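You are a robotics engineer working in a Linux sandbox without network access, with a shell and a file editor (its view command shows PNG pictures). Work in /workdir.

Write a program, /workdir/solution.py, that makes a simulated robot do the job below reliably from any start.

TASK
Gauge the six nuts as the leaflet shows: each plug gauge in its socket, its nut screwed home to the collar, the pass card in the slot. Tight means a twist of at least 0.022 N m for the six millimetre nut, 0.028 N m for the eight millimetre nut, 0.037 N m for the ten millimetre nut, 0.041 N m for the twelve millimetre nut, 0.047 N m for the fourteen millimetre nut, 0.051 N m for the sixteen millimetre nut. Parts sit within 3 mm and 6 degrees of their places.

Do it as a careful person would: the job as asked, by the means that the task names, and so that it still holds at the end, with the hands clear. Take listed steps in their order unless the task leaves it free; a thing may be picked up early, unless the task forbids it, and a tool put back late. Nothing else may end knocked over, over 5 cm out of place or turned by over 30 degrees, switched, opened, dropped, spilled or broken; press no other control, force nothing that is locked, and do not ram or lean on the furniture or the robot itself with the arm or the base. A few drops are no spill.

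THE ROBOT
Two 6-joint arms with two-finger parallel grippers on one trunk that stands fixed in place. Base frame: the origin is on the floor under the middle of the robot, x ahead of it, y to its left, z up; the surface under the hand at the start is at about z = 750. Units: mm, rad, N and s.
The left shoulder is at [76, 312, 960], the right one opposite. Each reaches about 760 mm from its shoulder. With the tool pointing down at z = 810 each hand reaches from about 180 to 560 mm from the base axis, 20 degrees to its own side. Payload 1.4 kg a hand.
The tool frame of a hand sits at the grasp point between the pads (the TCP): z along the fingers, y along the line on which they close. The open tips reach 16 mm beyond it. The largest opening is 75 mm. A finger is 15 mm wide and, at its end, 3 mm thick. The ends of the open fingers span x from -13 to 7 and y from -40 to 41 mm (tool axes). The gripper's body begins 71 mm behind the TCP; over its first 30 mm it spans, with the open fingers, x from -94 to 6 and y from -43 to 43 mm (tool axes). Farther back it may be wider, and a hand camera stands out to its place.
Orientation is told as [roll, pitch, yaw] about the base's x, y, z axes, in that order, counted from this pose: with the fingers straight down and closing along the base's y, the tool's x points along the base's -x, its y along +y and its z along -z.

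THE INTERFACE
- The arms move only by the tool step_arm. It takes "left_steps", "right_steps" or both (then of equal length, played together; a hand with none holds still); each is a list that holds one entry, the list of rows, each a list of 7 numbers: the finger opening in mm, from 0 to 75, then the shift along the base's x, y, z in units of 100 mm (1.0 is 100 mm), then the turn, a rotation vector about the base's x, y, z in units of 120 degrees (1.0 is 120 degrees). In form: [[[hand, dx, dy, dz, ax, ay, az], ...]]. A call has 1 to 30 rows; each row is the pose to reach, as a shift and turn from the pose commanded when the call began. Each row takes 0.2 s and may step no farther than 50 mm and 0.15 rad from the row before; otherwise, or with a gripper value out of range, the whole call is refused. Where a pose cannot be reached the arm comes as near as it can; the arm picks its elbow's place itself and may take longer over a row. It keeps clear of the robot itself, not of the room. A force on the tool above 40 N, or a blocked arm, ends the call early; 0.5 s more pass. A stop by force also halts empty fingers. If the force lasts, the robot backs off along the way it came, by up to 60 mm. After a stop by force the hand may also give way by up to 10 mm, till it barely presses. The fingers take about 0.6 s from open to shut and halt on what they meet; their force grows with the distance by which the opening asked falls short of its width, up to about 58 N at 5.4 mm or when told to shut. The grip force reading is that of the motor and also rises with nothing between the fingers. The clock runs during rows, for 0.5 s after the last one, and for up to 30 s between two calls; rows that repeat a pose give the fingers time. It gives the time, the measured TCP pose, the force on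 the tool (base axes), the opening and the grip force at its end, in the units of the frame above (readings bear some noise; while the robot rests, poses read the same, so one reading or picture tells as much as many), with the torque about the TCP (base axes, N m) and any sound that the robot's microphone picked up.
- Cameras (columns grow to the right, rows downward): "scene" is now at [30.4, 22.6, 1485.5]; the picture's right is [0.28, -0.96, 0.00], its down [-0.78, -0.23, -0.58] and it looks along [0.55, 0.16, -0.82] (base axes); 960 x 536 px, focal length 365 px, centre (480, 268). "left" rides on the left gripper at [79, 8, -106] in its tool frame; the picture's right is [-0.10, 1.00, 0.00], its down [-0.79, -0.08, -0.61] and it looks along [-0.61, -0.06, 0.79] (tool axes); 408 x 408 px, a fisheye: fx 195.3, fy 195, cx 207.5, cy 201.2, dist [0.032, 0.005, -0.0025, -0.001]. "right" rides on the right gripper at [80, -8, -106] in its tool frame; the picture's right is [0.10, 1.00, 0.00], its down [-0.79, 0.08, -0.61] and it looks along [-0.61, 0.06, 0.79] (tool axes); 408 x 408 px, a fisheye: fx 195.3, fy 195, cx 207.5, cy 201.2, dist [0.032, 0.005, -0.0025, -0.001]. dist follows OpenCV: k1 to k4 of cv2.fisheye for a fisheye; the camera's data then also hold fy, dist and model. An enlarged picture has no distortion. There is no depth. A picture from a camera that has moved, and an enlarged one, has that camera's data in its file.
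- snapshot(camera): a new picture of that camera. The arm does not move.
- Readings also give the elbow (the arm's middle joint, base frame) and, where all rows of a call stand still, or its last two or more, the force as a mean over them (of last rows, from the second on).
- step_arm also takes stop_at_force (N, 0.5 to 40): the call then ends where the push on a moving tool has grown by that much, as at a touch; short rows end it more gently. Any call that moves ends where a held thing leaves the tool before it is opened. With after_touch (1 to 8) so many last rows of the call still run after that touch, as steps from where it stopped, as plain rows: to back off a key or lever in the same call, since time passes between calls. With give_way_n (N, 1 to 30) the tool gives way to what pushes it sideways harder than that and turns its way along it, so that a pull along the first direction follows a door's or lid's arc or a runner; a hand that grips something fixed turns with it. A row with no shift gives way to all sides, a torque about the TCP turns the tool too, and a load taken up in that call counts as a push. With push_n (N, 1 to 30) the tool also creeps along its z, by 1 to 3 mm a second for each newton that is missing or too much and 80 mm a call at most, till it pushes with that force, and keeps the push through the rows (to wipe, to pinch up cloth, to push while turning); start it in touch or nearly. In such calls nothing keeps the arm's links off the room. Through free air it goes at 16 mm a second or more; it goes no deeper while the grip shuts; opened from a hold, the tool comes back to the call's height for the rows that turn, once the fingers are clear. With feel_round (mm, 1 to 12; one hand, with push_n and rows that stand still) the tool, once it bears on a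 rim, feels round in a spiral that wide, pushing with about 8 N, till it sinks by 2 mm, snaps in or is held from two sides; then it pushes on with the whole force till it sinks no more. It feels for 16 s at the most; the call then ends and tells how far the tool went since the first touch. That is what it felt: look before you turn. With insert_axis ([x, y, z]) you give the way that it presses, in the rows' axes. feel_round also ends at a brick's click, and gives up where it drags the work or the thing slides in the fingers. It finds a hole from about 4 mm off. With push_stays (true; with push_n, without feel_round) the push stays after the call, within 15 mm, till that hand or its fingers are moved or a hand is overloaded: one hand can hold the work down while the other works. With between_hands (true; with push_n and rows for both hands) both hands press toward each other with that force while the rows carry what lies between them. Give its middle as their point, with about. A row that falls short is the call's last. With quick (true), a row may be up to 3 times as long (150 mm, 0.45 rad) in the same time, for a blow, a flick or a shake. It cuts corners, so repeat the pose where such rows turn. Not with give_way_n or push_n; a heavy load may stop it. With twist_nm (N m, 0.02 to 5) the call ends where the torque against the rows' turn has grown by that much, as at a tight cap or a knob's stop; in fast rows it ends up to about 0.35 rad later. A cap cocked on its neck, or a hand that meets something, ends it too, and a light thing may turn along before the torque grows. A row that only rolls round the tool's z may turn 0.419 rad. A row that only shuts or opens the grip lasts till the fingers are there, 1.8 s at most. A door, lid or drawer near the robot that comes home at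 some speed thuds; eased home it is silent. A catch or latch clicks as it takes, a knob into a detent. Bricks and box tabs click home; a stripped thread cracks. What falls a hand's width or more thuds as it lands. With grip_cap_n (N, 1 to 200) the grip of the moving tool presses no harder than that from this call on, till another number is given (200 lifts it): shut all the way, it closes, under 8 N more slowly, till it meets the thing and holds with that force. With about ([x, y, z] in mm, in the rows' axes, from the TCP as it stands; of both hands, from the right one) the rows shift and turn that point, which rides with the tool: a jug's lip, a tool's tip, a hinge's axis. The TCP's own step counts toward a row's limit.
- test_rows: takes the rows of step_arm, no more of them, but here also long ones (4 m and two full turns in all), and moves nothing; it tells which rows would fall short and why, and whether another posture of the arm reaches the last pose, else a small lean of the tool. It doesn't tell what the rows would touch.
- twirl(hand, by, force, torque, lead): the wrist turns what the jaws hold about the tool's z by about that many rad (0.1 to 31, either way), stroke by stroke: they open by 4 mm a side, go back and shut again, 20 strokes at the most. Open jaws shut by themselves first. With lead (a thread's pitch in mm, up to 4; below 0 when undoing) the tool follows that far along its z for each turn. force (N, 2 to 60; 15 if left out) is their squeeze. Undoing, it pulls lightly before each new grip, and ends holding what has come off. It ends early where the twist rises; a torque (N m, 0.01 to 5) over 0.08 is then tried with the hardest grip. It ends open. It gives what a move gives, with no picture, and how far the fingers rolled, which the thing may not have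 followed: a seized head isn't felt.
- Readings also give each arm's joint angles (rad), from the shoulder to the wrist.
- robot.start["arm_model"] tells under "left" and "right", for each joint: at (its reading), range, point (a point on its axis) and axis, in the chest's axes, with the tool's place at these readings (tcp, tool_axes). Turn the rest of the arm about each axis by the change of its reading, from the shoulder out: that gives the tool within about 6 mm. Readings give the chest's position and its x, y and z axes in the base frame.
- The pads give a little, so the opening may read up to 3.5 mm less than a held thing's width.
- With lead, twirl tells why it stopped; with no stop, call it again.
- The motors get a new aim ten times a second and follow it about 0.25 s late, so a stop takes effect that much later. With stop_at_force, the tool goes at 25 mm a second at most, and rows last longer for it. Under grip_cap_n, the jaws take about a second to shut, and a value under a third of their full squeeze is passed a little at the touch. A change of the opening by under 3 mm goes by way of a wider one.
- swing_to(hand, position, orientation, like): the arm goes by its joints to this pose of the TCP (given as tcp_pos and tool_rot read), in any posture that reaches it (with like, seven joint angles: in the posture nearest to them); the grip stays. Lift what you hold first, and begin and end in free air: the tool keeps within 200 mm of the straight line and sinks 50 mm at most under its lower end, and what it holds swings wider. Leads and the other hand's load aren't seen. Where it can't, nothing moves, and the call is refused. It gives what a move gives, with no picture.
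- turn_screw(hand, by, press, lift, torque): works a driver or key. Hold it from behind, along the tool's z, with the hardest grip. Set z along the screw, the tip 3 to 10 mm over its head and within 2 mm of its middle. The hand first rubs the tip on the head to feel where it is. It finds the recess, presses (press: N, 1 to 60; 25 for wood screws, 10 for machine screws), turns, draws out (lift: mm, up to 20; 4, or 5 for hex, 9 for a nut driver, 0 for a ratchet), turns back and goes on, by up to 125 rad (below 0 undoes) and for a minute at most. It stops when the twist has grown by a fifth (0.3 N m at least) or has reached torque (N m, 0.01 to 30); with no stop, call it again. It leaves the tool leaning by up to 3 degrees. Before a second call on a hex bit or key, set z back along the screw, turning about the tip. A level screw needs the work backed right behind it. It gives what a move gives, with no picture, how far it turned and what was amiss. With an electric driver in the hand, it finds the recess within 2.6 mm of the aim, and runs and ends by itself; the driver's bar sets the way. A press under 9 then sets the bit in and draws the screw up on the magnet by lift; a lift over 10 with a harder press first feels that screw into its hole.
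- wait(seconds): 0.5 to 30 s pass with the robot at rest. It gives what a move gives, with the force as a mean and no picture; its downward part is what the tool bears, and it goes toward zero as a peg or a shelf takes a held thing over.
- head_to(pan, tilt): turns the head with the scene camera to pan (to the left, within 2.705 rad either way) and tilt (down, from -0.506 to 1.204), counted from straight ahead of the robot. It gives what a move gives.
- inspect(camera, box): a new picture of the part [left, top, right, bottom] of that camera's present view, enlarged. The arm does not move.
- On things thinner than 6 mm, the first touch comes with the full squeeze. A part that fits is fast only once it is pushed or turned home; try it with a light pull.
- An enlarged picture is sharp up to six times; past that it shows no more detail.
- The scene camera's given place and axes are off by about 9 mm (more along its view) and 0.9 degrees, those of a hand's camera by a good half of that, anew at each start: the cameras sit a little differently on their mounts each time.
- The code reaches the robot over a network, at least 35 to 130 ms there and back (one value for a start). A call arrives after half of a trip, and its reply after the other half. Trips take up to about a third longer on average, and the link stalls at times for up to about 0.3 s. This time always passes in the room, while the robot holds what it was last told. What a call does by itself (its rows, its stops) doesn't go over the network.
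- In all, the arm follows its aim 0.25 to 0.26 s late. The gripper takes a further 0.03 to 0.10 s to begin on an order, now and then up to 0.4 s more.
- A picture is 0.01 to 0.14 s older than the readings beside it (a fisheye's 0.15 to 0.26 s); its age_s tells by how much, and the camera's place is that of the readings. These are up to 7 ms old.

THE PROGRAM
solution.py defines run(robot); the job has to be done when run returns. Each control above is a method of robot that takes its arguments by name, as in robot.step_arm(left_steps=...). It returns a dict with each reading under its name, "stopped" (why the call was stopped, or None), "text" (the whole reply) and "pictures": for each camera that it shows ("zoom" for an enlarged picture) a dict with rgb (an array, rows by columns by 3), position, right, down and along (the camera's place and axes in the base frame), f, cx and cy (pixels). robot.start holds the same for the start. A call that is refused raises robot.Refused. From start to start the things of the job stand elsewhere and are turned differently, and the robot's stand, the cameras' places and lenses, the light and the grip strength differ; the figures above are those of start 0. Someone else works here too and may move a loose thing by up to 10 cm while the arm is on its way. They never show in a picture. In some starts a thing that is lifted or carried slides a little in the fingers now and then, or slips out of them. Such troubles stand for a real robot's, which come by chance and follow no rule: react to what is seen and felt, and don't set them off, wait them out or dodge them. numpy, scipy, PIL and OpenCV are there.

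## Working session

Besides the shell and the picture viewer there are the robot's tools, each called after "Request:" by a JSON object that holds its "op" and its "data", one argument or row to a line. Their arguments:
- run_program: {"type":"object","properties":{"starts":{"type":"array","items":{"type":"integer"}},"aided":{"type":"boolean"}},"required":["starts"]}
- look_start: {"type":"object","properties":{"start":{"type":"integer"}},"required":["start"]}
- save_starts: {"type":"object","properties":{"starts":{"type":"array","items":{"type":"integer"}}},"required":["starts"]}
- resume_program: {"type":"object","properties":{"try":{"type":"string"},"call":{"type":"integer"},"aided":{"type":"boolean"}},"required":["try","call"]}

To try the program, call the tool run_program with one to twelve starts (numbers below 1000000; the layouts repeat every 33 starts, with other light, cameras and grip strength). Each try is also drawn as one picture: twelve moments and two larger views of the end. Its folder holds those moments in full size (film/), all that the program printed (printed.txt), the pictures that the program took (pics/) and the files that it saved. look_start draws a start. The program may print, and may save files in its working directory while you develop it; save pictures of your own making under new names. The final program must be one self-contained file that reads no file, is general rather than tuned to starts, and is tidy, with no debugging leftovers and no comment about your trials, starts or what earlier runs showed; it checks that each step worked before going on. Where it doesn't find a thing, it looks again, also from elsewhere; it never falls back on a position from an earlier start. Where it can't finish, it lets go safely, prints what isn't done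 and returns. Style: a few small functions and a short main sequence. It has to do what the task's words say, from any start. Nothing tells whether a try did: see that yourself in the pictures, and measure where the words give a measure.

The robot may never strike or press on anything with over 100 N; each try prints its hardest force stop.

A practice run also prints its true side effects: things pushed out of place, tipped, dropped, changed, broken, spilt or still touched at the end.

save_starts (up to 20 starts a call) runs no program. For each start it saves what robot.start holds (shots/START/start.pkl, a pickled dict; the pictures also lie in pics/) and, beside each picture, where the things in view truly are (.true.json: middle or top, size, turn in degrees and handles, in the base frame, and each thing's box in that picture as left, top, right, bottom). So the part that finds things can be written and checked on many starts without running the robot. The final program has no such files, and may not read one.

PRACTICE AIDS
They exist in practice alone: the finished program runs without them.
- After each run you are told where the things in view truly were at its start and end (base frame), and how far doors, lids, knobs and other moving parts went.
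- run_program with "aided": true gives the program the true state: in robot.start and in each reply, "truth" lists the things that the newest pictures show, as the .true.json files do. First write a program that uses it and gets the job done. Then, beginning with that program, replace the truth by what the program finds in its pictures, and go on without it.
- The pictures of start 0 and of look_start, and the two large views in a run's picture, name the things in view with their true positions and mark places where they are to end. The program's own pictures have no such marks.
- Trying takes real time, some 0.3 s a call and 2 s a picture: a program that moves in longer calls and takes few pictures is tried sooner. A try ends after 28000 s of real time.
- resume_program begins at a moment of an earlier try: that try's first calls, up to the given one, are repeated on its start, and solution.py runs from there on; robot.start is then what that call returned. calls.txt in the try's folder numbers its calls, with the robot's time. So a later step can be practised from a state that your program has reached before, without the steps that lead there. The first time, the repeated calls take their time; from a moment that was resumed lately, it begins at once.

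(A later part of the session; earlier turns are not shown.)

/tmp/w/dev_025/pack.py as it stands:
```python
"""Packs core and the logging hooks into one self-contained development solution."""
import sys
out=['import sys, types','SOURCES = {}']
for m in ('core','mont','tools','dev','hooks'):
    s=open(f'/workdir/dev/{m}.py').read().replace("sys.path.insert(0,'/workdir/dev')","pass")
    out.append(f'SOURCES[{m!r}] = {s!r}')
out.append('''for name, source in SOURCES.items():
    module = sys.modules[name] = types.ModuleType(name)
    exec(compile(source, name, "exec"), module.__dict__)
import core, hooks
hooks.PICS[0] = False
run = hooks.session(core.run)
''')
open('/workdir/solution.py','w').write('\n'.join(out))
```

```bash
cd /workdir/dev; sed -n 720,1060p core.py
```

```text
                return
        raise Trouble(f"the {self.name} camera does not show its fingers")

    def row(self, aim, opening):
        return [float(opening), *(aim - self.aim)[:3, 3] / 100, *as_vector(aim @ inv(self.aim))[3:] / (120 * DEG)]

    def can_follow(self, path):
        rows = [self.row(tool_of(self.side, self.joints_for(tool)), self.opening) for tool in path]
        return "short" not in self.robot.test_rows(**{f"{self.name}_steps": [rows]})["text"]

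    def follow(self, path, opening=None, **options):
        """Move the tool through these true poses, one a row."""
        openings = np.broadcast_to(self.opening if opening is None else opening, len(path))
        targets = np.array([self.joints_for(tool) for tool in path])
        play, yaw = self.play, self.joints[0] + self.play
        for target in targets:
            play, yaw = np.clip(play - 3 * (target[0] - yaw), -BASE_PLAY, BASE_PLAY), target[0]
            target[0] -= play
        for first in range(0, len(path), 30):
            aims = [tool_of(self.side, target + self.trim) for target in targets[first:first + 30]]
            rows = [self.row(aim, width) for aim, width in zip(aims, openings[first:])]
            reply = self.robot.step_arm(**{f"{self.name}_steps": [rows]}, **options)
            for target in targets[first:first + 30]:
                if abs(target[0] - targets[-1, 0]) > .01:
                    self.pass_through(target)
            self.take(reply)
            self.aim, self.goal, self.opening = aims[-1], path[-1], rows[-1][0]
            if reply["stopped"] or "out of reach" in reply["text"]:
                self.aim, self.trim = self.read, np.zeros(6)
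                raise Trouble(f"the {self.name} arm fell short ({reply['stopped'] or 'out of reach'})")

    def go(self, *goals, opening=None):
        path = [self.tool]
        for goal in goals:
            path += between(path[-1], goal)
        self.follow(path[1:] + path[-1:], opening)

    def grip(self, opening, force=20):
        self.take(self.robot.step_arm(**{f"{self.name}_steps": [[[opening] + [0] * 6] * 3]}, grip_cap_n=force))
        self.opening = opening

    def hold(self, part):
        """The jaws have centred the part between them and turned its faces to theirs."""
        self.held, self.in_hand = part, inv(self.tool) @ part.pose
        self.in_hand = pose(turn=np.cross(self.in_hand[:3, 1], (0, 1, 0))) @ self.in_hand
        self.in_hand[1, 3] = 0
        part.pivot = apply(inv(self.in_hand), GRIP)[2]

    def loaded(self):
        return self.gap > self.held.width - 2

    def check_load(self):
        if self.held and not self.loaded():
            raise Trouble(f"the {self.held.name} has slipped out")

    def steer(self, goal, share=.8):
        """Offset the next commands by a share of what the soft joints miss the goal by."""
        self.trim = np.clip(self.trim + share * (self.joints_for(goal) - self.joints), -.028, .028)

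    def settle(self, goal, within):
        """Go there and correct for sag and friction."""
        for _ in range(7):
            self.go(goal)
            if apart(goal, self.tool, 60) < within:
                break
            self.steer(goal)
# ---------------------------------------------------------------- choosing grips

CRUISE = TABLE + 145


def cloud(corners, step=7):
    """Points all over a convex solid."""
    hull = ConvexHull(corners)
    points = [a + (b - a) * u + (c - a) * v for a, b, c in np.array(corners, float)[hull.simplices]
              for n in [int(max(norm(b - a), norm(c - a), norm(c - b)) / step) + 1]
              for u in np.arange(n + 1) / n for v in np.arange(n + 1) / n if u + v < 1.001]
    return np.array(points)[np.unique(np.round(np.array(points) / (.7 * step)), axis=0, return_index=True)[1]]


def block(low, high):
    return np.array([(x, y, z) for x in (low[0], high[0]) for y in (low[1], high[1]) for z in (low[2], high[2])])


FINGER_CLOUD = np.vstack([make_finger(1).corners, cloud(make_finger(1).corners[:8], 4), cloud(make_finger(1).corners[8:], 9)])
PALM_CLOUD = cloud(block((-94, -55, -150), (12, 55, -71)), 14)
CAMERA_CLOUD = cloud(block((-16, -16, -28), (16, 16, 2)))


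def hand_cloud(arm, opening):
    finger = FINGER_CLOUD + (0, opening / 2, 0)
    return np.vstack([finger, finger * (1, -1, 1), PALM_CLOUD, apply(arm.camera, CAMERA_CLOUD)])


def distance(points, body):
    local = apply(inv(body.pose), points)
    local = local[((local > body.corners.min(0) - 25) & (local < body.corners.max(0) + 25)).all(1)]
    return min((local @ planes[:, :3].T + planes[:, 3]).max(1).min(initial=25) for planes in body.planes)


def clearance(arm, tool, opening, things):
    points = apply(tool, hand_cloud(arm, opening))
    return min(points[:, 2].min() - TABLE, *(distance(points, thing) for thing in things if thing.pose is not None))


def reach_margin(arm, tool):
    """How far the joints are from their ends. A nearly straight elbow has little travel left in it."""
    joints = arm.joints_for(tool)
    return min(((joints - LOWEST) * (1, 1, .5, 1, 1, 1)).min(), (HIGHEST - joints).min())


def grip_on(height, lean, aside=0):
    """The tool's pose in the frame of an upright part, holding it at that height."""
    return hand_pose((-aside, 0, height), 0, lean) @ pose(-GRIP)


# two grips on opposite halves of the card, leaning so far that the hands stay apart
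GIVING, TAKING = grip_on(41, 53 * DEG, 13), grip_on(53, 53 * DEG, 11)


def ways_round(place, ways):
    return [place @ spin(2 * np.pi * k / ways) for k in range(ways)]


def bearing(arm, place):
    """How far the place's heading is from pointing away from the arm's shoulder."""
    return wrap(heading_of(place) - np.arctan2(place[1, 3] - 300 * arm.side, place[0, 3] - 60))


def ease(arm, part, grip, places, things, sweep=(0,)):
    """The best of these poses of the part to have the hand at, with a merit in mm of room."""
    merits = []
    for place in places:
        tools = [place @ spin(angle) @ grip for angle in sweep]
        merit = 70 * min(reach_margin(arm, at) for tool in tools for at in (tool, up(40) @ tool))
        if merit > -8:
            merit = min(merit, 12, *(clearance(arm, tool, open_width(part, len(sweep) > 1), things) for tool in tools))
        merits.append(merit - 1.5 * abs(bearing(arm, place)))
    return max(merits), places[np.argmax(merits)]


def aloft(arm, tool):
    """A pose within reach above this one, at which the hand and its load pass over everything."""
    load = apply(arm.in_hand, arm.held.corners) if arm.held else FINGER_CLOUD
    outward = apply(spin(arm.joints_for(tool)[0]), (0, -1, 0))
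    for lean in np.arange(0, .8, .05):
        raised = pose(tool[:3, 3], lean * outward) @ pose(-tool[:3, 3]) @ tool
        raised = up(CRUISE - apply(raised, load)[:, 2].min()) @ raised
        if reach_margin(arm, raised) > .08:
            break
    return raised


def open_width(part, turning=False):
    return part.width * 1.16 + 11 if turning else part.width + 10


def grip_options(arms, bench, part, heights, targets, sweep=(0,), mate=None):
    """Best first: the merit, the arm, the grip, and which way round to take the part and to put it down."""
    things = bench.obstacles(part, mate)
    sources, options = ways_round(part.pose, part.ways), []
    # the card keeps its face to the front
    pairings = [([a], [b]) for a, b in zip(sources, targets)] if part is bench.card else [(sources, targets)]
    leans = np.arange(-20 if part is bench.card else 20, 70, 4) * DEG
    for arm, lean, height, (starts, ends) in product(arms, leans, heights, pairings):
        grip = grip_on(height, lean, 11 * np.sin(lean) * (part is bench.card))
        taking, source = ease(arm, part, grip, starts, things)
        if taking > -5:
            putting, target = ease(arm, part, grip, ends, things, sweep)
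            merit = min(taking, putting) + .1 * (taking + putting) - 3 * abs(lean - .4) - .1 * abs(height - heights[0])
            options.append((merit, arm, grip, source, target))
    return sorted((option for option in options if option[0] > -3), key=lambda option: -option[0])


# ---------------------------------------------------------------- seeing from the hand

IN_HAND = (.5, .7, 1, .004, .012, .002)
SLID = (2, .7, 8, .004, .02, .002)
IN_SOCKET = (.3, .3, .5, .012, .012, .04)
EDGE_ON = (0, 3, 3, .015, .01, .015)


def refit(views, part, others, spread, wider=None):
    """Fit the part to the views; also seek it within the wider spread. Returns how well it fits."""
    before = part.pose
    align(views, {part: spread}, others, reaches=(5, 3, 2))
    quality, found = agreement(views, part, others)[0], part.pose
    if wider and quality < .93:
        part.pose = before
        part.pose = search(views[-1], [part], others, before @ up(part.pivot), wider) @ before
        align(views, {part: np.minimum(wider, np.multiply(spread, 3))}, others, reaches=(5, 3, 2))
        rival = agreement(views, part, others)[0]
        if rival > quality + .06:
            return rival
    part.pose = found
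    return quality


def locate(views, bench, base, others, tool):
    """Where the views of the base put the tool, which is believed to be near this pose, and how well they fit."""
    anchors, trials = [thing for thing in bench.group(base) if thing.pose is not None], []
    for doubt in (0, 1, 1, 1.7, 1.7):
        views[0].pose = tool @ views[0].on_hand
        if doubt:
            move = search(views[0], anchors, others, tool, doubt * np.repeat((6, .025), 3), (5 + doubt, 4, 3, 2))
            views[0].pose = inv(move) @ views[0].pose
        align(views[:1], dict.fromkeys(anchors), others, (6, 6, 6, .04, .04, .04), (10, 6, 4))
        views[1].pose = views[0].pose @ inv(views[0].on_hand) @ views[1].on_hand
        align(views, dict.fromkeys(anchors), others, (3, 3, 3, .02, .02, .02), (5, 3, 2))
        trials.append((agreement(views, base, others)[0], views[0].pose @ inv(views[0].on_hand)))
        quality, seen = max(trials, key=lambda trial: trial[0])
        if quality > .9 or quality > .75 and sum(apart(seen, other) < 1.5 for _, other in trials) > 1:
            break
    return seen, quality


def sight(arm, bench, base, point):
    """Correct the arm by two pictures of the base around the point, check its load, and return the pictures."""
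    arm.rest()
    views, others = [arm.view(point - (0, 0, 45), 105), arm.view(point, 60)], bench.things + arm.fingers
    if base and agreement(views, base, others)[1] > 25:
        seen, quality = locate(views, bench, base, others, arm.tool)
        if quality < .6 or not arm.learn(seen, np.inf if base is bench.fixture else 6):
            raise Trouble(f"the {base.name} is not where it was")
    for view in views:
        view.pose = arm.tool @ view.on_hand
    if arm.held:
        if refit(views, arm.held, others, IN_HAND, SLID) < .5:
            raise Trouble(f"the {arm.held.name} is not in the hand")
        arm.in_hand = inv(arm.tool) @ arm.held.pose
    return views


# ---------------------------------------------------------------- moving things

def resting(arm):
    return hand_pose((190, 480 * arm.side, 1000), 0, 0)


def gateway(arm):
    return hand_pose((300, 300 * arm.side, 1000), 0, .3)


def travel(arm, goal, opening=None):
    """Pass over everything to a place above the goal."""
    arm.go(gateway(arm) if arm.parked else aloft(arm, arm.tool), aloft(arm, goal), opening=opening)
    arm.parked = False
    arm.check_load()


def park(*arms):
    for arm in arms:
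        if not arm.parked:
            arm.go(aloft(arm, arm.tool), gateway(arm), resting(arm))
            arm.parked = True


def rise(arm, height):
    """Go straight up, in steps that are steered."""
    start = arm.tool
    for step in np.minimum(np.arange(9, height + 45, 9), height):
        arm.go(up(step) @ start)
        arm.steer(up(step) @ start, .6)
        if arm.tool[2, 3] - start[2, 3] > height - 2:
            break


def lower(arm, goal, clear, press=12):
    """Go straight down to the goal, steering while more than `clear` above it, or till the arm's spring
    is pressed in by `press` mm. Returns how far above the goal the tool has stopped."""
    aim = height = arm.tool[2, 3] - goal[2, 3]
    while height > .5 and height - aim < press:
        if height > clear:
            arm.steer(up(height) @ goal)
        step = 2 if abs(height - clear) < 6 else 4
        arm.follow([up(aim - step * share) @ goal for share in (.5, 1)])
        aim, height = aim - step, arm.tool[2, 3] - goal[2, 3]
    return height


def choose_grip(arms, bench, part, heights, targets, sweep=(0,), mate=None):
    """The best grip with which the arm keeps clear of the robot itself. The other arm is put away."""
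    if part.pose is None:
        raise Trouble(f"the {part.name} was not found")
    for _, arm, grip, source, target in grip_options(arms, bench, part, heights, targets, sweep, mate):
        park(*(other for other in arms if other is not arm))
        tools = [pose((-8, 0, -4)) @ place @ grip for place in [source] + [target @ spin(angle) for angle in sweep]]
        if arm.can_follow([gateway(arm), *(at for tool in tools for at in (aloft(arm, tool), tool))]):
            part.pose = source
            return arm, grip, target
    raise Trouble(f"there is no room to move the {part.name}")


def approach(arm, bench, part, grip, opening):
    """Bring the open fingers round the part, looking at it twice on the way."""
    base = bench.base_of(part)
    travel(arm, part.pose @ grip, opening)
    for height in (None, 40):
        if height:
            arm.settle(up(height) @ part.pose @ grip, 2)
        views = sight(arm, bench, base, apply(part.pose, (0, 0, .6 * part.length)))
        if refit(views, part, bench.things + arm.fingers, bench.play(part)) < .5:
            raise Trouble(f"the {part.name} is not where it was")
    arm.go(up(12) @ part.pose @ grip)
    arm.steer(up(12) @ part.pose @ grip)
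    arm.settle(part.pose @ grip, 1.2)


def close_on(arm, part, force):
    arm.grip(0, force)
    if abs(arm.gap - part.width) > 1.5:
        raise Trouble(f"the {part.name} was not gripped squarely")


def pick(arm, bench, part):
    close_on(arm, part, 60 if part in bench.in_holder else 25)
    bench.take(part)
    part.origin = part.pose
    arm.hold(part)
    rise(arm, 35)
    arm.check_load()


def release(arm):
    """Let the spring of the arm relax, then open the hand."""
    part, arm.held = arm.held, None
    part.pivot = 0
    arm.follow([arm.tool] * 2)
    arm.grip(open_width(part))


def hand_over(giver, taker, bench):
    """Pass the card on in the air between the arms."""
    card, meeting = giver.held, pose((350, 0, CRUISE), (0, 0, -giver.side * np.pi / 2))
    travel(giver, meeting @ inv(giver.in_hand))
    giver.settle(meeting @ inv(giver.in_hand), 2)
    sight(giver, bench, None, apply(card.pose, (0, 0, 35)))
    card.pose, taker.parked = card.pose @ spin(np.pi), False
    taker.go(gateway(taker), card.pose @ TAKING @ up(-80), opening=22)
    for back in (45, 25):
        taker.settle(card.pose @ TAKING @ up(-back), 2)
```

```bash
cd /workdir/dev; sed -n 1060,1380p core.py
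```

```text
        taker.settle(card.pose @ TAKING @ up(-back), 2)
        views = sight(taker, bench, None, apply(card.pose, (0, 0, 35)))
        if refit(views, card, giver.fingers + taker.fingers, EDGE_ON, EDGE_ON) < .5:
            raise Trouble("the card is not seen by the other hand")
    taker.settle(card.pose @ TAKING, 1.2)
    close_on(taker, card, 60)
    release(giver)
    taker.hold(card)
    giver.go(giver.tool @ up(-70), gateway(giver), resting(giver))
    giver.parked = True


def insert(arm, bench, place):
    """Lower the held gauge or card into its socket or slot; where it meets the rim, try a little to one side."""
    part, depth = arm.held, FIXTURE_TOP - SOCKET_FLOOR
    point = apply(place, (0, 0, depth + 35))
    travel(arm, place @ inv(arm.in_hand))
    sight(arm, bench, bench.fixture, apply(part.pose, (0, 0, 15)))
    for aside in ((0, 0, 0), (2, 0, 0), (-2, 0, 0), (0, 1.5, 0), (0, -1.5, 0), (4, 0, 0), (-4, 0, 0)):
        arm.settle(up(depth + 14) @ place @ inv(arm.in_hand), 2)
        sight(arm, bench, bench.fixture, point)
        goal = place @ pose(aside) @ inv(arm.in_hand)
        arm.settle(up(depth + 8) @ goal, 1.2)
        if lower(arm, goal, depth + 1) < depth / 2:
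            break
        rise(arm, depth + 14 + (place - part.pose)[2, 3])
    else:
        raise Trouble(f"the {part.name} does not go in")
    release(arm)
    part.pose = place = pose(place[:3, 3], (0, 0, heading_of(place)))
    rise(arm, 30)
    views = sight(arm, bench, bench.fixture, point)
    quality = refit(views, part, bench.things + arm.fingers, IN_SOCKET)
    if quality < .5 or norm(as_vector(inv(place) @ part.pose) * (1, 1, 1, 30, 30, 10)) > 3:
        part.pose = None
        raise Trouble(f"the {part.name} is not seated")
    bench.fitted.append(part)


def put_back(arm, bench):
    """Stand the held part where it was taken from."""
    part = arm.held
    travel(arm, part.origin @ inv(arm.in_hand))
    arm.settle(up(35) @ part.origin @ inv(arm.in_hand), 2)
    try:
        sight(arm, bench, bench.holder if part in bench.holes else bench.tray, part.pose[:3, 3])
    finally:
        lower(arm, part.origin @ inv(arm.in_hand), HOLDER_TOP - HOLE_FLOOR + 1, 8)
        release(arm)


def withdraw(arm):
    """Get clear after a mishap, keeping a part that is still in the hand."""
    if arm.held and not arm.loaded():
        arm.held.pose, arm.held.pivot, arm.held = None, 0, None
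    if not arm.parked:
        arm.follow([arm.tool] * 2)
        if not arm.held:
            arm.grip(min(arm.gap + 10, 75))
        with suppress(Trouble):
            rise(arm, np.clip(CRUISE - arm.tool[2, 3], 0, 40))
        park(arm)


# ---------------------------------------------------------------- screwing the nuts on

SWEEP = 30 * DEG
FINGER_TIGHT = 12  # N of grip; the jaws ride up the flats at more than twice the twist that is asked for


def on_stud(gauge, height, heading):
    return pose(apply(gauge.pose, (0, 0, height)), (0, 0, heading))


def look_at_stud(arm, bench, gauge):
    return sight(arm, bench, bench.fixture, apply(gauge.pose, (0, 0, gauge.length)))


def is_caught(arm, bench, gauge):
    """Pull lightly: a nut that is in the thread takes the gauge along."""
    standing, start = gauge.pose, arm.tool
    rise(arm, 6)
    views = look_at_stud(arm, bench, gauge)
    fits = []
    for lift in (0, arm.tool[2, 3] - start[2, 3]):
        gauge.pose = up(lift) @ standing
        fits.append(refit(views, gauge, bench.things + arm.fingers, (.5, .5, 1, .015, .015, .06)))
    gauge.pose = standing
    if fits[1] > fits[0]:
        lower(arm, start, np.inf, 8)
    return fits[1] > fits[0]


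def start_thread(arm, bench, gauge, heading):
    """Set the held nut on the stud, and turn it under a light push till the thread has caught."""
    nut = arm.held

    def hand(height, turn):
        return on_stud(gauge, gauge.length + height, heading + turn) @ inv(arm.in_hand)

    travel(arm, hand(0, SWEEP))
    sight(arm, bench, bench.fixture, nut.pose[:3, 3])
    for _ in range(5):
        arm.settle(hand(12, SWEEP), 2)
        refit(look_at_stud(arm, bench, gauge), gauge, bench.things + arm.fingers, IN_SOCKET)
        arm.settle(hand(5, SWEEP), 1)
        lower(arm, hand(-3, SWEEP), 3.5, 11)
        pressed = (arm.goal - hand(0, SWEEP))[2, 3]
        arm.follow([hand(pressed, turn) for turn in np.linspace(SWEEP, -SWEEP, 9)])
        if is_caught(arm, bench, gauge):
            release(arm)
            bench.fitted.append(nut)
            thread_left(arm, bench, gauge, nut)
            return rise(arm, 25)
        arm.go(hand(12, -SWEEP))
    raise Trouble(f"the {nut.name} does not catch the thread")


def thread_left(arm, bench, gauge, nut):
    """How far the nut is from the collar."""
    views, others = look_at_stud(arm, bench, gauge), bench.things + arm.fingers
    height = apply(inv(gauge.pose), nut.pose[:3, 3])[2]
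    refit(views, gauge, others, IN_SOCKET)
    nut.pose = gauge.pose @ up(height) @ spin(heading_of(nut.pose) - heading_of(gauge.pose))
    if refit(views, nut, others, ON_STUD, (.2, .2, 3, 0, 0, .3)) < .5:
        raise Trouble(f"the {nut.name} is not on its gauge")
    return apply(inv(gauge.pose), nut.pose[:3, 3])[2] - COLLAR_TOP


def stroke(arm, nut, arc, careful):
    """Swing the open hand back and turn the nut on by a sixth. Returns whether it forced the jaws apart."""
    arm.follow(between(arm.goal, arc[0]) + arc, open_width(nut, True))
    arm.steer(arc[-1], .5)
    if not careful:
        arm.follow(arc[-1:] * 2 + arc[::-1], 0, grip_cap_n=FINGER_TIGHT)
        return False
    arm.grip(0, FINGER_TIGHT)
    narrowest = arm.gap
    for first in range(len(arc) - 2, 0, -2):
        arm.follow([arc[first], arc[first - 1]])
        if arm.gap - narrowest > .05 * nut.width:
            return True
        narrowest = min(narrowest, arm.gap)
    return False


def flats_from(heading, nut, lowest):
    """The turn from that heading, not below the lowest, at which the jaws are square to the nut's flats."""
    return (heading_of(nut.pose) - heading - lowest) % (2 * SWEEP) + lowest


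def screw_home(arm, bench, nut, grip, heading):
    """Run the nut down to the collar, slowly at the last, till it has twice refused to turn there."""
    gauge, advance, refusals = bench.gauges[nut.size], PITCH[nut.size] / 6, 0
    approach(arm, bench, nut, spin(heading - SWEEP - heading_of(nut.pose)) @ grip, open_width(nut, True))
    left = thread_left(arm, bench, gauge, nut)
    for _ in range(14):
        quick = 0 if refusals else int(np.clip((left - .5) / advance, 0, 12))
        for start in [min(flats_from(heading, nut, -.3), SWEEP)] + [SWEEP] * ((quick or 6) - 1):
            arc = [on_stud(gauge, COLLAR_TOP + max(left, 0), heading + turn) @ grip for turn in np.linspace(-SWEEP, start, 9)]
            tight = stroke(arm, nut, arc, not quick)
            if tight:
                break
            left -= advance
        arm.grip(open_width(nut, True))
        nut.pose = on_stud(gauge, COLLAR_TOP + max(left, 0), heading_of(arm.tool @ inv(grip)))
        left = thread_left(arm, bench, gauge, nut)
        refusals = refusals + 1 if tight and left < .8 else 0
        if refusals == 2:
            return
    raise Trouble(f"the {nut.name} did not come tight at the collar")


def centre_gauge(arm, bench, nut, grip, heading):
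    """Tightening has turned the gauge through the play of its socket: ease it back, together with its nut."""
    gauge = bench.gauges[nut.size]
    for allowed in (2.5, 2.5, 3.5, 5):
        off = wrap(heading_of(bench.fixture.pose) - heading_of(gauge.pose), 2 * SWEEP)
        if abs(off) < allowed * DEG:
            return
        square = heading + flats_from(heading, nut, -SWEEP - off / 2)
        arm.settle(on_stud(gauge, COLLAR_TOP, square) @ grip, 1.2)
        arm.grip(0, FINGER_TIGHT / 2)
        arm.go(on_stud(gauge, COLLAR_TOP, square + off) @ grip)
        arm.grip(open_width(nut, True))
        gauge.pose, nut.pose = gauge.pose @ spin(off / 2), nut.pose @ spin(off / 2)
        thread_left(arm, bench, gauge, nut)
    raise Trouble(f"the {gauge.name} does not stand square in its socket")
# ---------------------------------------------------------------- the job

GAUGE_ORDER, NUT_ORDER = (16, 14, 12, 10, 8, 6), (12, 14, 16, 6, 8, 10)
GAUGE_GRIPS, CARD_GRIPS = (46, 52), (50, 53)  # the heights at which they may be held


def set_up(arms, bench):
    """Clear the head's view, and find the things."""
    for arm in arms:
        arm.go(resting(arm), opening=50)
        arm.calibrate()
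    for head in HEAD_POSES:
        bench.look(*head)
        try:
            return bench.survey()
        except Trouble as trouble:
            print("Mishap:", trouble)
    raise Trouble("the things were not found on the bench")


def take_bearings(arms, bench, fixture):
    """Let each arm find itself over the fixture."""
    middle = apply(fixture.pose, (0, 0, FIXTURE_TOP))
    for arm in arms:
        toward = middle - (60, 300 * arm.side, middle[2])
        travel(arm, hand_pose(middle - 90 * unit(toward), np.arctan2(toward[1], toward[0]), .35))
        sight(arm, bench, fixture, middle + (0, 0, 30))
        park(arm)


def fetch(arms, bench, part, heights, targets, **room):
    """Have the part in a hand. Returns the arm and the best of the targets."""
    for arm in arms:
        if arm.held is part:
            things = bench.obstacles(part, room.get("mate"))
            return arm, ease(arm, part, inv(arm.in_hand), targets, things, room.get("sweep", (0,)))[1]
    arm, grip, target = choose_grip(arms, bench, part, heights, targets, **room)
    approach(arm, bench, part, grip, open_width(part))
    pick(arm, bench, part)
    return arm, target


def seat_gauge(arms, bench, gauge):
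    if gauge not in bench.fitted:
        arm, target = fetch(arms, bench, gauge, GAUGE_GRIPS, ways_round(bench.socket(gauge), 6))
        insert(arm, bench, target)


def slot_places(arm, bench):
    """The card in its slot, either way round. At the end of the arm's reach it leans a little towards the robot."""
    slot = bench.socket(bench.card)
    elbow = arm.joints_for(slot @ spin(np.pi) @ TAKING)[2]
    lean = np.interp(elbow, (.9, 1.1), (3 * DEG, 0))
    return ways_round(pose(slot[:3, 3], (0, -lean, 0)) @ spin(heading_of(slot)), 2)


def seat_card(arms, bench, card):
    """Where neither arm reaches both the holder and the slot with ease, the left passes the card to the right."""
    left, right = arms
    targets = slot_places(right, bench)
    if card in bench.in_holder:
        direct = max([option[0] for option in grip_options(arms, bench, card, CARD_GRIPS, targets)], default=-3)
        if direct < min(2, ease(left, card, GIVING, [card.pose], bench.obstacles(card))[0]):
            park(right)
            approach(left, bench, card, GIVING, open_width(card))
            pick(left, bench, card)
    if left.held and ease(left, card, inv(left.in_hand), targets, bench.obstacles(card))[0] < -3:
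        hand_over(left, right, bench)
    if card not in bench.fitted:
        arm, target = fetch(arms, bench, card, CARD_GRIPS, targets)
        insert(arm, bench, target)


def screw_on(arms, bench, nut):
    gauge = bench.gauges[nut.size]
    height, targets = max(.6 * nut.length, 15), ways_round(gauge.pose @ up(COLLAR_TOP), 24)
    room = dict(sweep=(-SWEEP, 0, SWEEP), mate=gauge)
    if nut not in bench.fitted:
        arm, target = fetch(arms, bench, nut, (height, height + 3, height + 6), targets, **room)
        start_thread(arm, bench, gauge, heading_of(target))
    arm, grip, target = choose_grip(arms, bench, nut, (height,), targets, **room)
    screw_home(arm, bench, nut, grip, heading_of(target))
    centre_gauge(arm, bench, nut, grip, heading_of(target))
    rise(arm, 25)


def persist(arms, bench, step, part):
    """Do the step; after a mishap get clear, look at the bench again and take the step up anew."""
    for attempt in range(5):
        try:
            if attempt:
                for arm in reversed(arms):
                    withdraw(arm)
                bench.look(*HEAD_POSES[attempt // 2])
                bench.review()
            return step(arms, bench, part)
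        except (Trouble, bench.robot.Refused) as trouble:
            print("Mishap:", trouble)
    raise Trouble(f"gave up at the {part.name}")


def stand_down(arms, bench):
    """End with empty hands, clear of everything."""
    for arm in reversed(arms):
        for move in (withdraw, lambda arm: arm.held and put_back(arm, bench), withdraw):
            try:
                move(arm)
            except (Trouble, bench.robot.Refused) as trouble:
                print("Mishap:", trouble)


def run(robot):
    bench, arms = Bench(robot), [Arm(robot, "left"), Arm(robot, "right")]
    steps = [(seat_gauge, bench.gauges[size]) for size in GAUGE_ORDER]
    steps += [(screw_on, bench.nuts[size]) for size in NUT_ORDER] + [(seat_card, bench.card)]
    try:
        set_up(arms, bench)
        persist(arms, bench, take_bearings, bench.fixture)
        while steps:
            persist(arms, bench, *steps[0])
            steps.pop(0)
    except (Trouble, robot.Refused) as trouble:
        print("Stopped:", trouble)
    stand_down(arms, bench)
    print("Not done: " + ", ".join(part.name for _, part in steps) if steps else "All six nuts are gauged.")
```

```bash
cd /workdir/dev; cat build.sh; ls; head -12 p1_geom.py; python3 -m pyflakes core.py 2>&1 | head; python3 - <<'E'
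import ast,re,collections
src=open('core.py').read()
t=ast.parse(src)
names=[]
for n in t.body:
    if isinstance(n,(ast.FunctionDef,ast.ClassDef)):
        names.append(n.name)
        if isinstance(n,ast.ClassDef):
            names+=[m.name for m in n.body if isinstance(m,ast.FunctionDef)]
    elif isinstance(n,ast.Assign):
        for x in n.targets:
            names+=[y.id for y in ast.walk(x) if isinstance(y,ast.Name)]
for n in names:
    c=len(re.findall(r'\b'+n+r'\b',src))
    if c<2: print('unused',n)
# attributes set but never read
sets=collections.Counter(); gets=collections.Counter()
for n in ast.walk(t):
    if isinstance(n,ast.Attribute):
        (sets if isinstance(n.ctx,ast.Store) else gets)[n.attr]+=1
print([a for a in sets if not gets[a]])
# unused locals / args
for f in ast.walk(t):
    if isinstance(f,ast.FunctionDef):
        st={n.id for n in ast.walk(f) if isinstance(n,ast.Name) and isinstance(n.ctx,ast.Store)}|{a.arg for a in f.args.args}
        ld={n.id for n in ast.walk(f) if isinstance(n,ast.Name) and isinstance(n.ctx,ast.Load)}
        u=st-ld-{'_','self'}
        if u: print(f.name,u)
print(max(map(len,src.splitlines())), sum(len(l)>120 for l in src.splitlines()))
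E
grep -n "^# -----" -B2 core.py | head -60
```

```text
#!/bin/bash
cd /workdir/dev; cat p[0-9]*_*.py > core.py
__pycache__
arm0.py
build.sh
core.py
dev.py
dims.pkl
dims.py
dims2.py
ed.py
fing0.py
fing1.py
fix0.py
fix6.pkl
fix6.py
fric0.py
fric1.py
g.pkl
hooks.py
kin0.py
kin1.py
kin2.py
mont.py
ortho0.py
p1_geom.py
p2_models.py
p3_vision.py
p4_survey.py
p5_arm.py
p6_plan.py
p7_work.py
p8_nuts.py
p9_main.py
pack.py
t_cal.py
t_card.py
t_lay.py
t_mc.py
t_pic.py
t_plan.py
t_rest.py
t_sur.py
t_wide.py
tools.py
util.py
vis0.py
vm.py
from contextlib import suppress
from itertools import product

import cv2
import numpy as np
from numpy.linalg import inv, norm
from scipy.spatial import ConvexHull
from scipy.spatial.transform import Rotation

DEG = np.pi / 180
RANDOM = np.random.default_rng(0)

python3.13: No module named pyflakes
unused run
['force', 'reply']
stands_at {'group'}
126 10
12-
13-
14:# ---------------------------------------------------------------- poses (4 x 4, mm)
--
69-
70-
71:# ---------------------------------------------------------------- shapes of the things
--
208-
209-
210:# ---------------------------------------------------------------- fitting shapes to pictures
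--
358-
359-
360:# ---------------------------------------------------------------- finding the things from the head
--
579-
580-
581:# ---------------------------------------------------------------- the arms
--
784-                break
785-            self.steer(goal)
786:# ---------------------------------------------------------------- choosing grips
--
892-
893-
894:# ---------------------------------------------------------------- seeing from the hand
--
951-
952-
953:# ---------------------------------------------------------------- moving things
--
1122-
1123-
1124:# ---------------------------------------------------------------- screwing the nuts on
--
1246-        thread_left(arm, bench, gauge, nut)
1247-    raise Trouble(f"the {gauge.name} does not stand square in its socket")
1248:# ---------------------------------------------------------------- the job
```

View /workdir/start0/pics/000_scene.png

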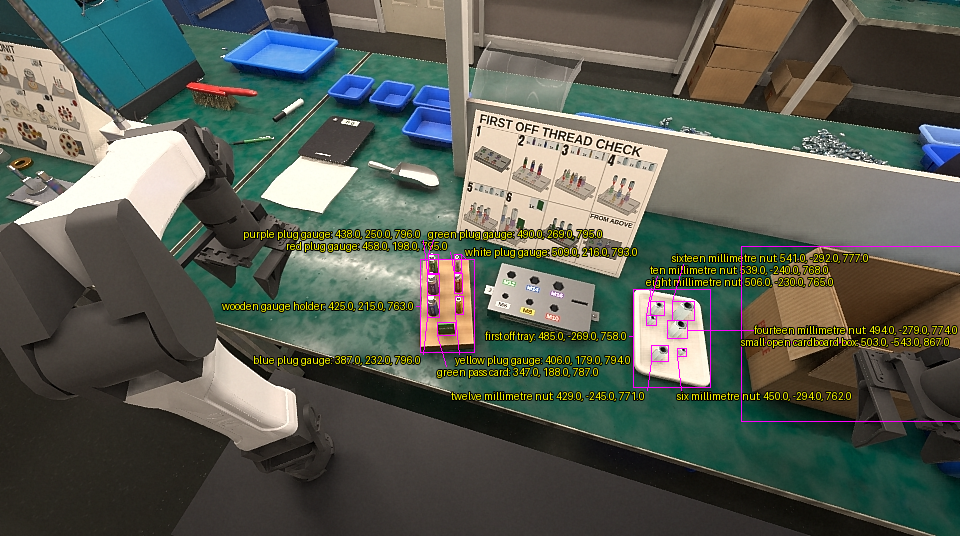

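```bash
cd /workdir; ls pics | head; ls runs | head -40; ls runs/001* runs/001*/* | head -60; ls runs/002* runs/002*/* | head -40
```

```text
a.png
b.png
d0.png
d1.png
m0.png
m1.png
m2.png
001_start0
003_start0
004_start0
005_start33
005_start34
005_start35
005_start36
005_start37
005_start38
005_start39
005_start40
005_start41
005_start42
005_start43
005_start44
006_start36
006_start38
006_start41
006_start43
007_start0
008_start0
009_start0
010_start0
011_start66
011_start67
011_start68
011_start69
011_start70
011_start71
011_start72
011_start73
011_start74
011_start75
011_start76
011_start77
012_start101
012_start105
012_start108
012_start99
013_start105
runs/001_start0/calls.txt
runs/001_start0/film.png
runs/001_start0/printed.txt
runs/001_start0/solution.py

runs/001_start0:
calls.txt
film
film.png
pics
printed.txt
solution.py

runs/001_start0/film:
00_0s.png
01_0s.png
02_0s.png
03_0s.png
04_0s.png
05_0s.png
06_1s.png
07_1s.png
08_1s.png
09_1s.png
10_1s.png
11_1s.png

runs/001_start0/pics:
000_left.json
000_left.png
000_right.json
000_right.png
000_scene.json
000_scene.png
001_zoom.json
001_zoom.png
002_zoom.json
002_zoom.png
003_zoom.json
003_zoom.png
004_zoom.json
004_zoom.png
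005_zoom.json
005_zoom.png
006_zoom.json
006_zoom.png
007_zoom.json
007_zoom.png
008_zoom.json
008_zoom.pngls: cannot access 'runs/002*': No such file or directory
ls: cannot access 'runs/002*/*': No such file or directory
```

View /workdir/runs/001_start0/pics/001_zoom.png

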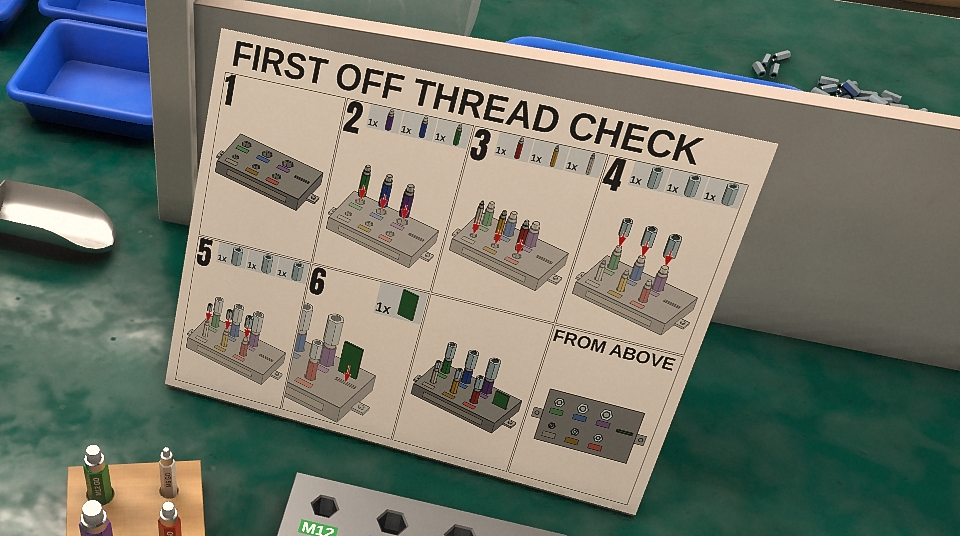

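```bash
cd /workdir; cat runs/001_start0/solution.py
```

```text
import pickle
def run(robot):
    s = robot.start
    print({k:(v if k not in('pictures',) else list(v)) for k,v in s.items()})
    for box in ([450,100,680,285],[460,120,570,200],[550,130,670,215],[450,175,560,255],[540,190,650,280],[405,245,495,360],[480,255,605,340],[625,280,720,392]):
        r = robot.inspect(camera="scene", box=box)
        print(r['text'])
        print({k:(v if k!='rgb' else v.shape) for k,v in r['pictures']['zoom'].items()})
```

```bash
cd /workdir/dev; cp core.py /tmp/w/core_027.py; cp ../solution.py /tmp/w/solution_027_packed.py; cat ed.py; grep -n "\.reply\|\.force\b" hooks.py pack.py core.py; awk 'length>120 {print FILENAME": "FNR": "$0}' p[0-9]*_*.py
```

```text
def sub(f,*pairs):
    f='/workdir/dev/'+f; s=open(f).read()
    for a,b in pairs:
        assert s.count(a)>=1,(f,a)
        s=s.replace(a,b)
    open(f,'w').write(s)
def cut(f,a,b,new):
    f='/workdir/dev/'+f; s=open(f).read(); i=s.index(a); j=s.index(b,i+1) if b else len(s)
    open(f,'w').write(s[:i]+new+s[j:])

def rep(f,a,b): sub(f,(a,b))
hooks.py:60:    say('PLAN',part.name,r[0].name,'lean %.0f'%(np.arctan2(g[0,2],-g[2,2])/DEG),'h %.0f'%apply(g,GRIP)[2],'calls',RB[0].n-n,'t',r[0].reply['t']); return r
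hooks.py:86:    def g(*a,**k): f(*a,**k); gaps.append((arm.gap,miss(arm,a[0][-1]),arm.reply[arm.name+'_torque'][2]))
core.py:642:        self.reply, self.gap = reply, reply[f"{self.name}_finger_gap"]
core.py:643:        self.force = np.array(reply[f"{self.name}_wrist_force"])
p2_models.py: 90:     arcs = [centre + np.roll(ngon(13, 0, 16), 8 - 4 * k, 0)[:5] for k, centre in enumerate(rectangle(106.4, 166.4, 9.6))]
p4_survey.py: 49:         outline = sum(mean_over(sharp[..., k], (np.abs(beyond[..., k]) < 2.1) & (beyond[..., 1 - k] < 0)) for k in (0, 1))
p4_survey.py: 124:                 self.put(base, search(view, group, self.things, base.pose, (5, 5, 5, 0, 0, .05), (6, 4, 3, 2)) @ base.pose)
p4_survey.py: 127:                 trials.append((np.mean([agreement([view], body, self.things)[0] for body in group[:1] + group]), base.pose))
p4_survey.py: 142:         align(views, dict.fromkeys(bases, (20, 20, 0, 0, 0, .03)), self.things, (9, 9, 9, .015, .015, .015), (12, 8, 5, 3, 2))
p4_survey.py: 179:                 trials += self.standing_nuts(self.close_up(apply(self.tray.pose, corner + prism(rectangle(190, 230, 0), 50))))
p5_arm.py: 32:     shoulder = np.arctan2(out, rise) - np.arccos(np.clip((upper ** 2 + span ** 2 - fore ** 2) / (2 * upper * span), -1, 1))
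p5_arm.py: 33:     elbow = np.pi + np.arctan2(60, 245) - np.arccos(np.clip((upper ** 2 + fore ** 2 - span ** 2) / (2 * upper * fore), -1, 1))
p6_plan.py: 19: FINGER_CLOUD = np.vstack([make_finger(1).corners, cloud(make_finger(1).corners[:8], 4), cloud(make_finger(1).corners[8:], 9)])
p8_nuts.py: 96:             arc = [on_stud(gauge, COLLAR_TOP + max(left, 0), heading + turn) @ grip for turn in np.linspace(-SWEEP, start, 9)]
```

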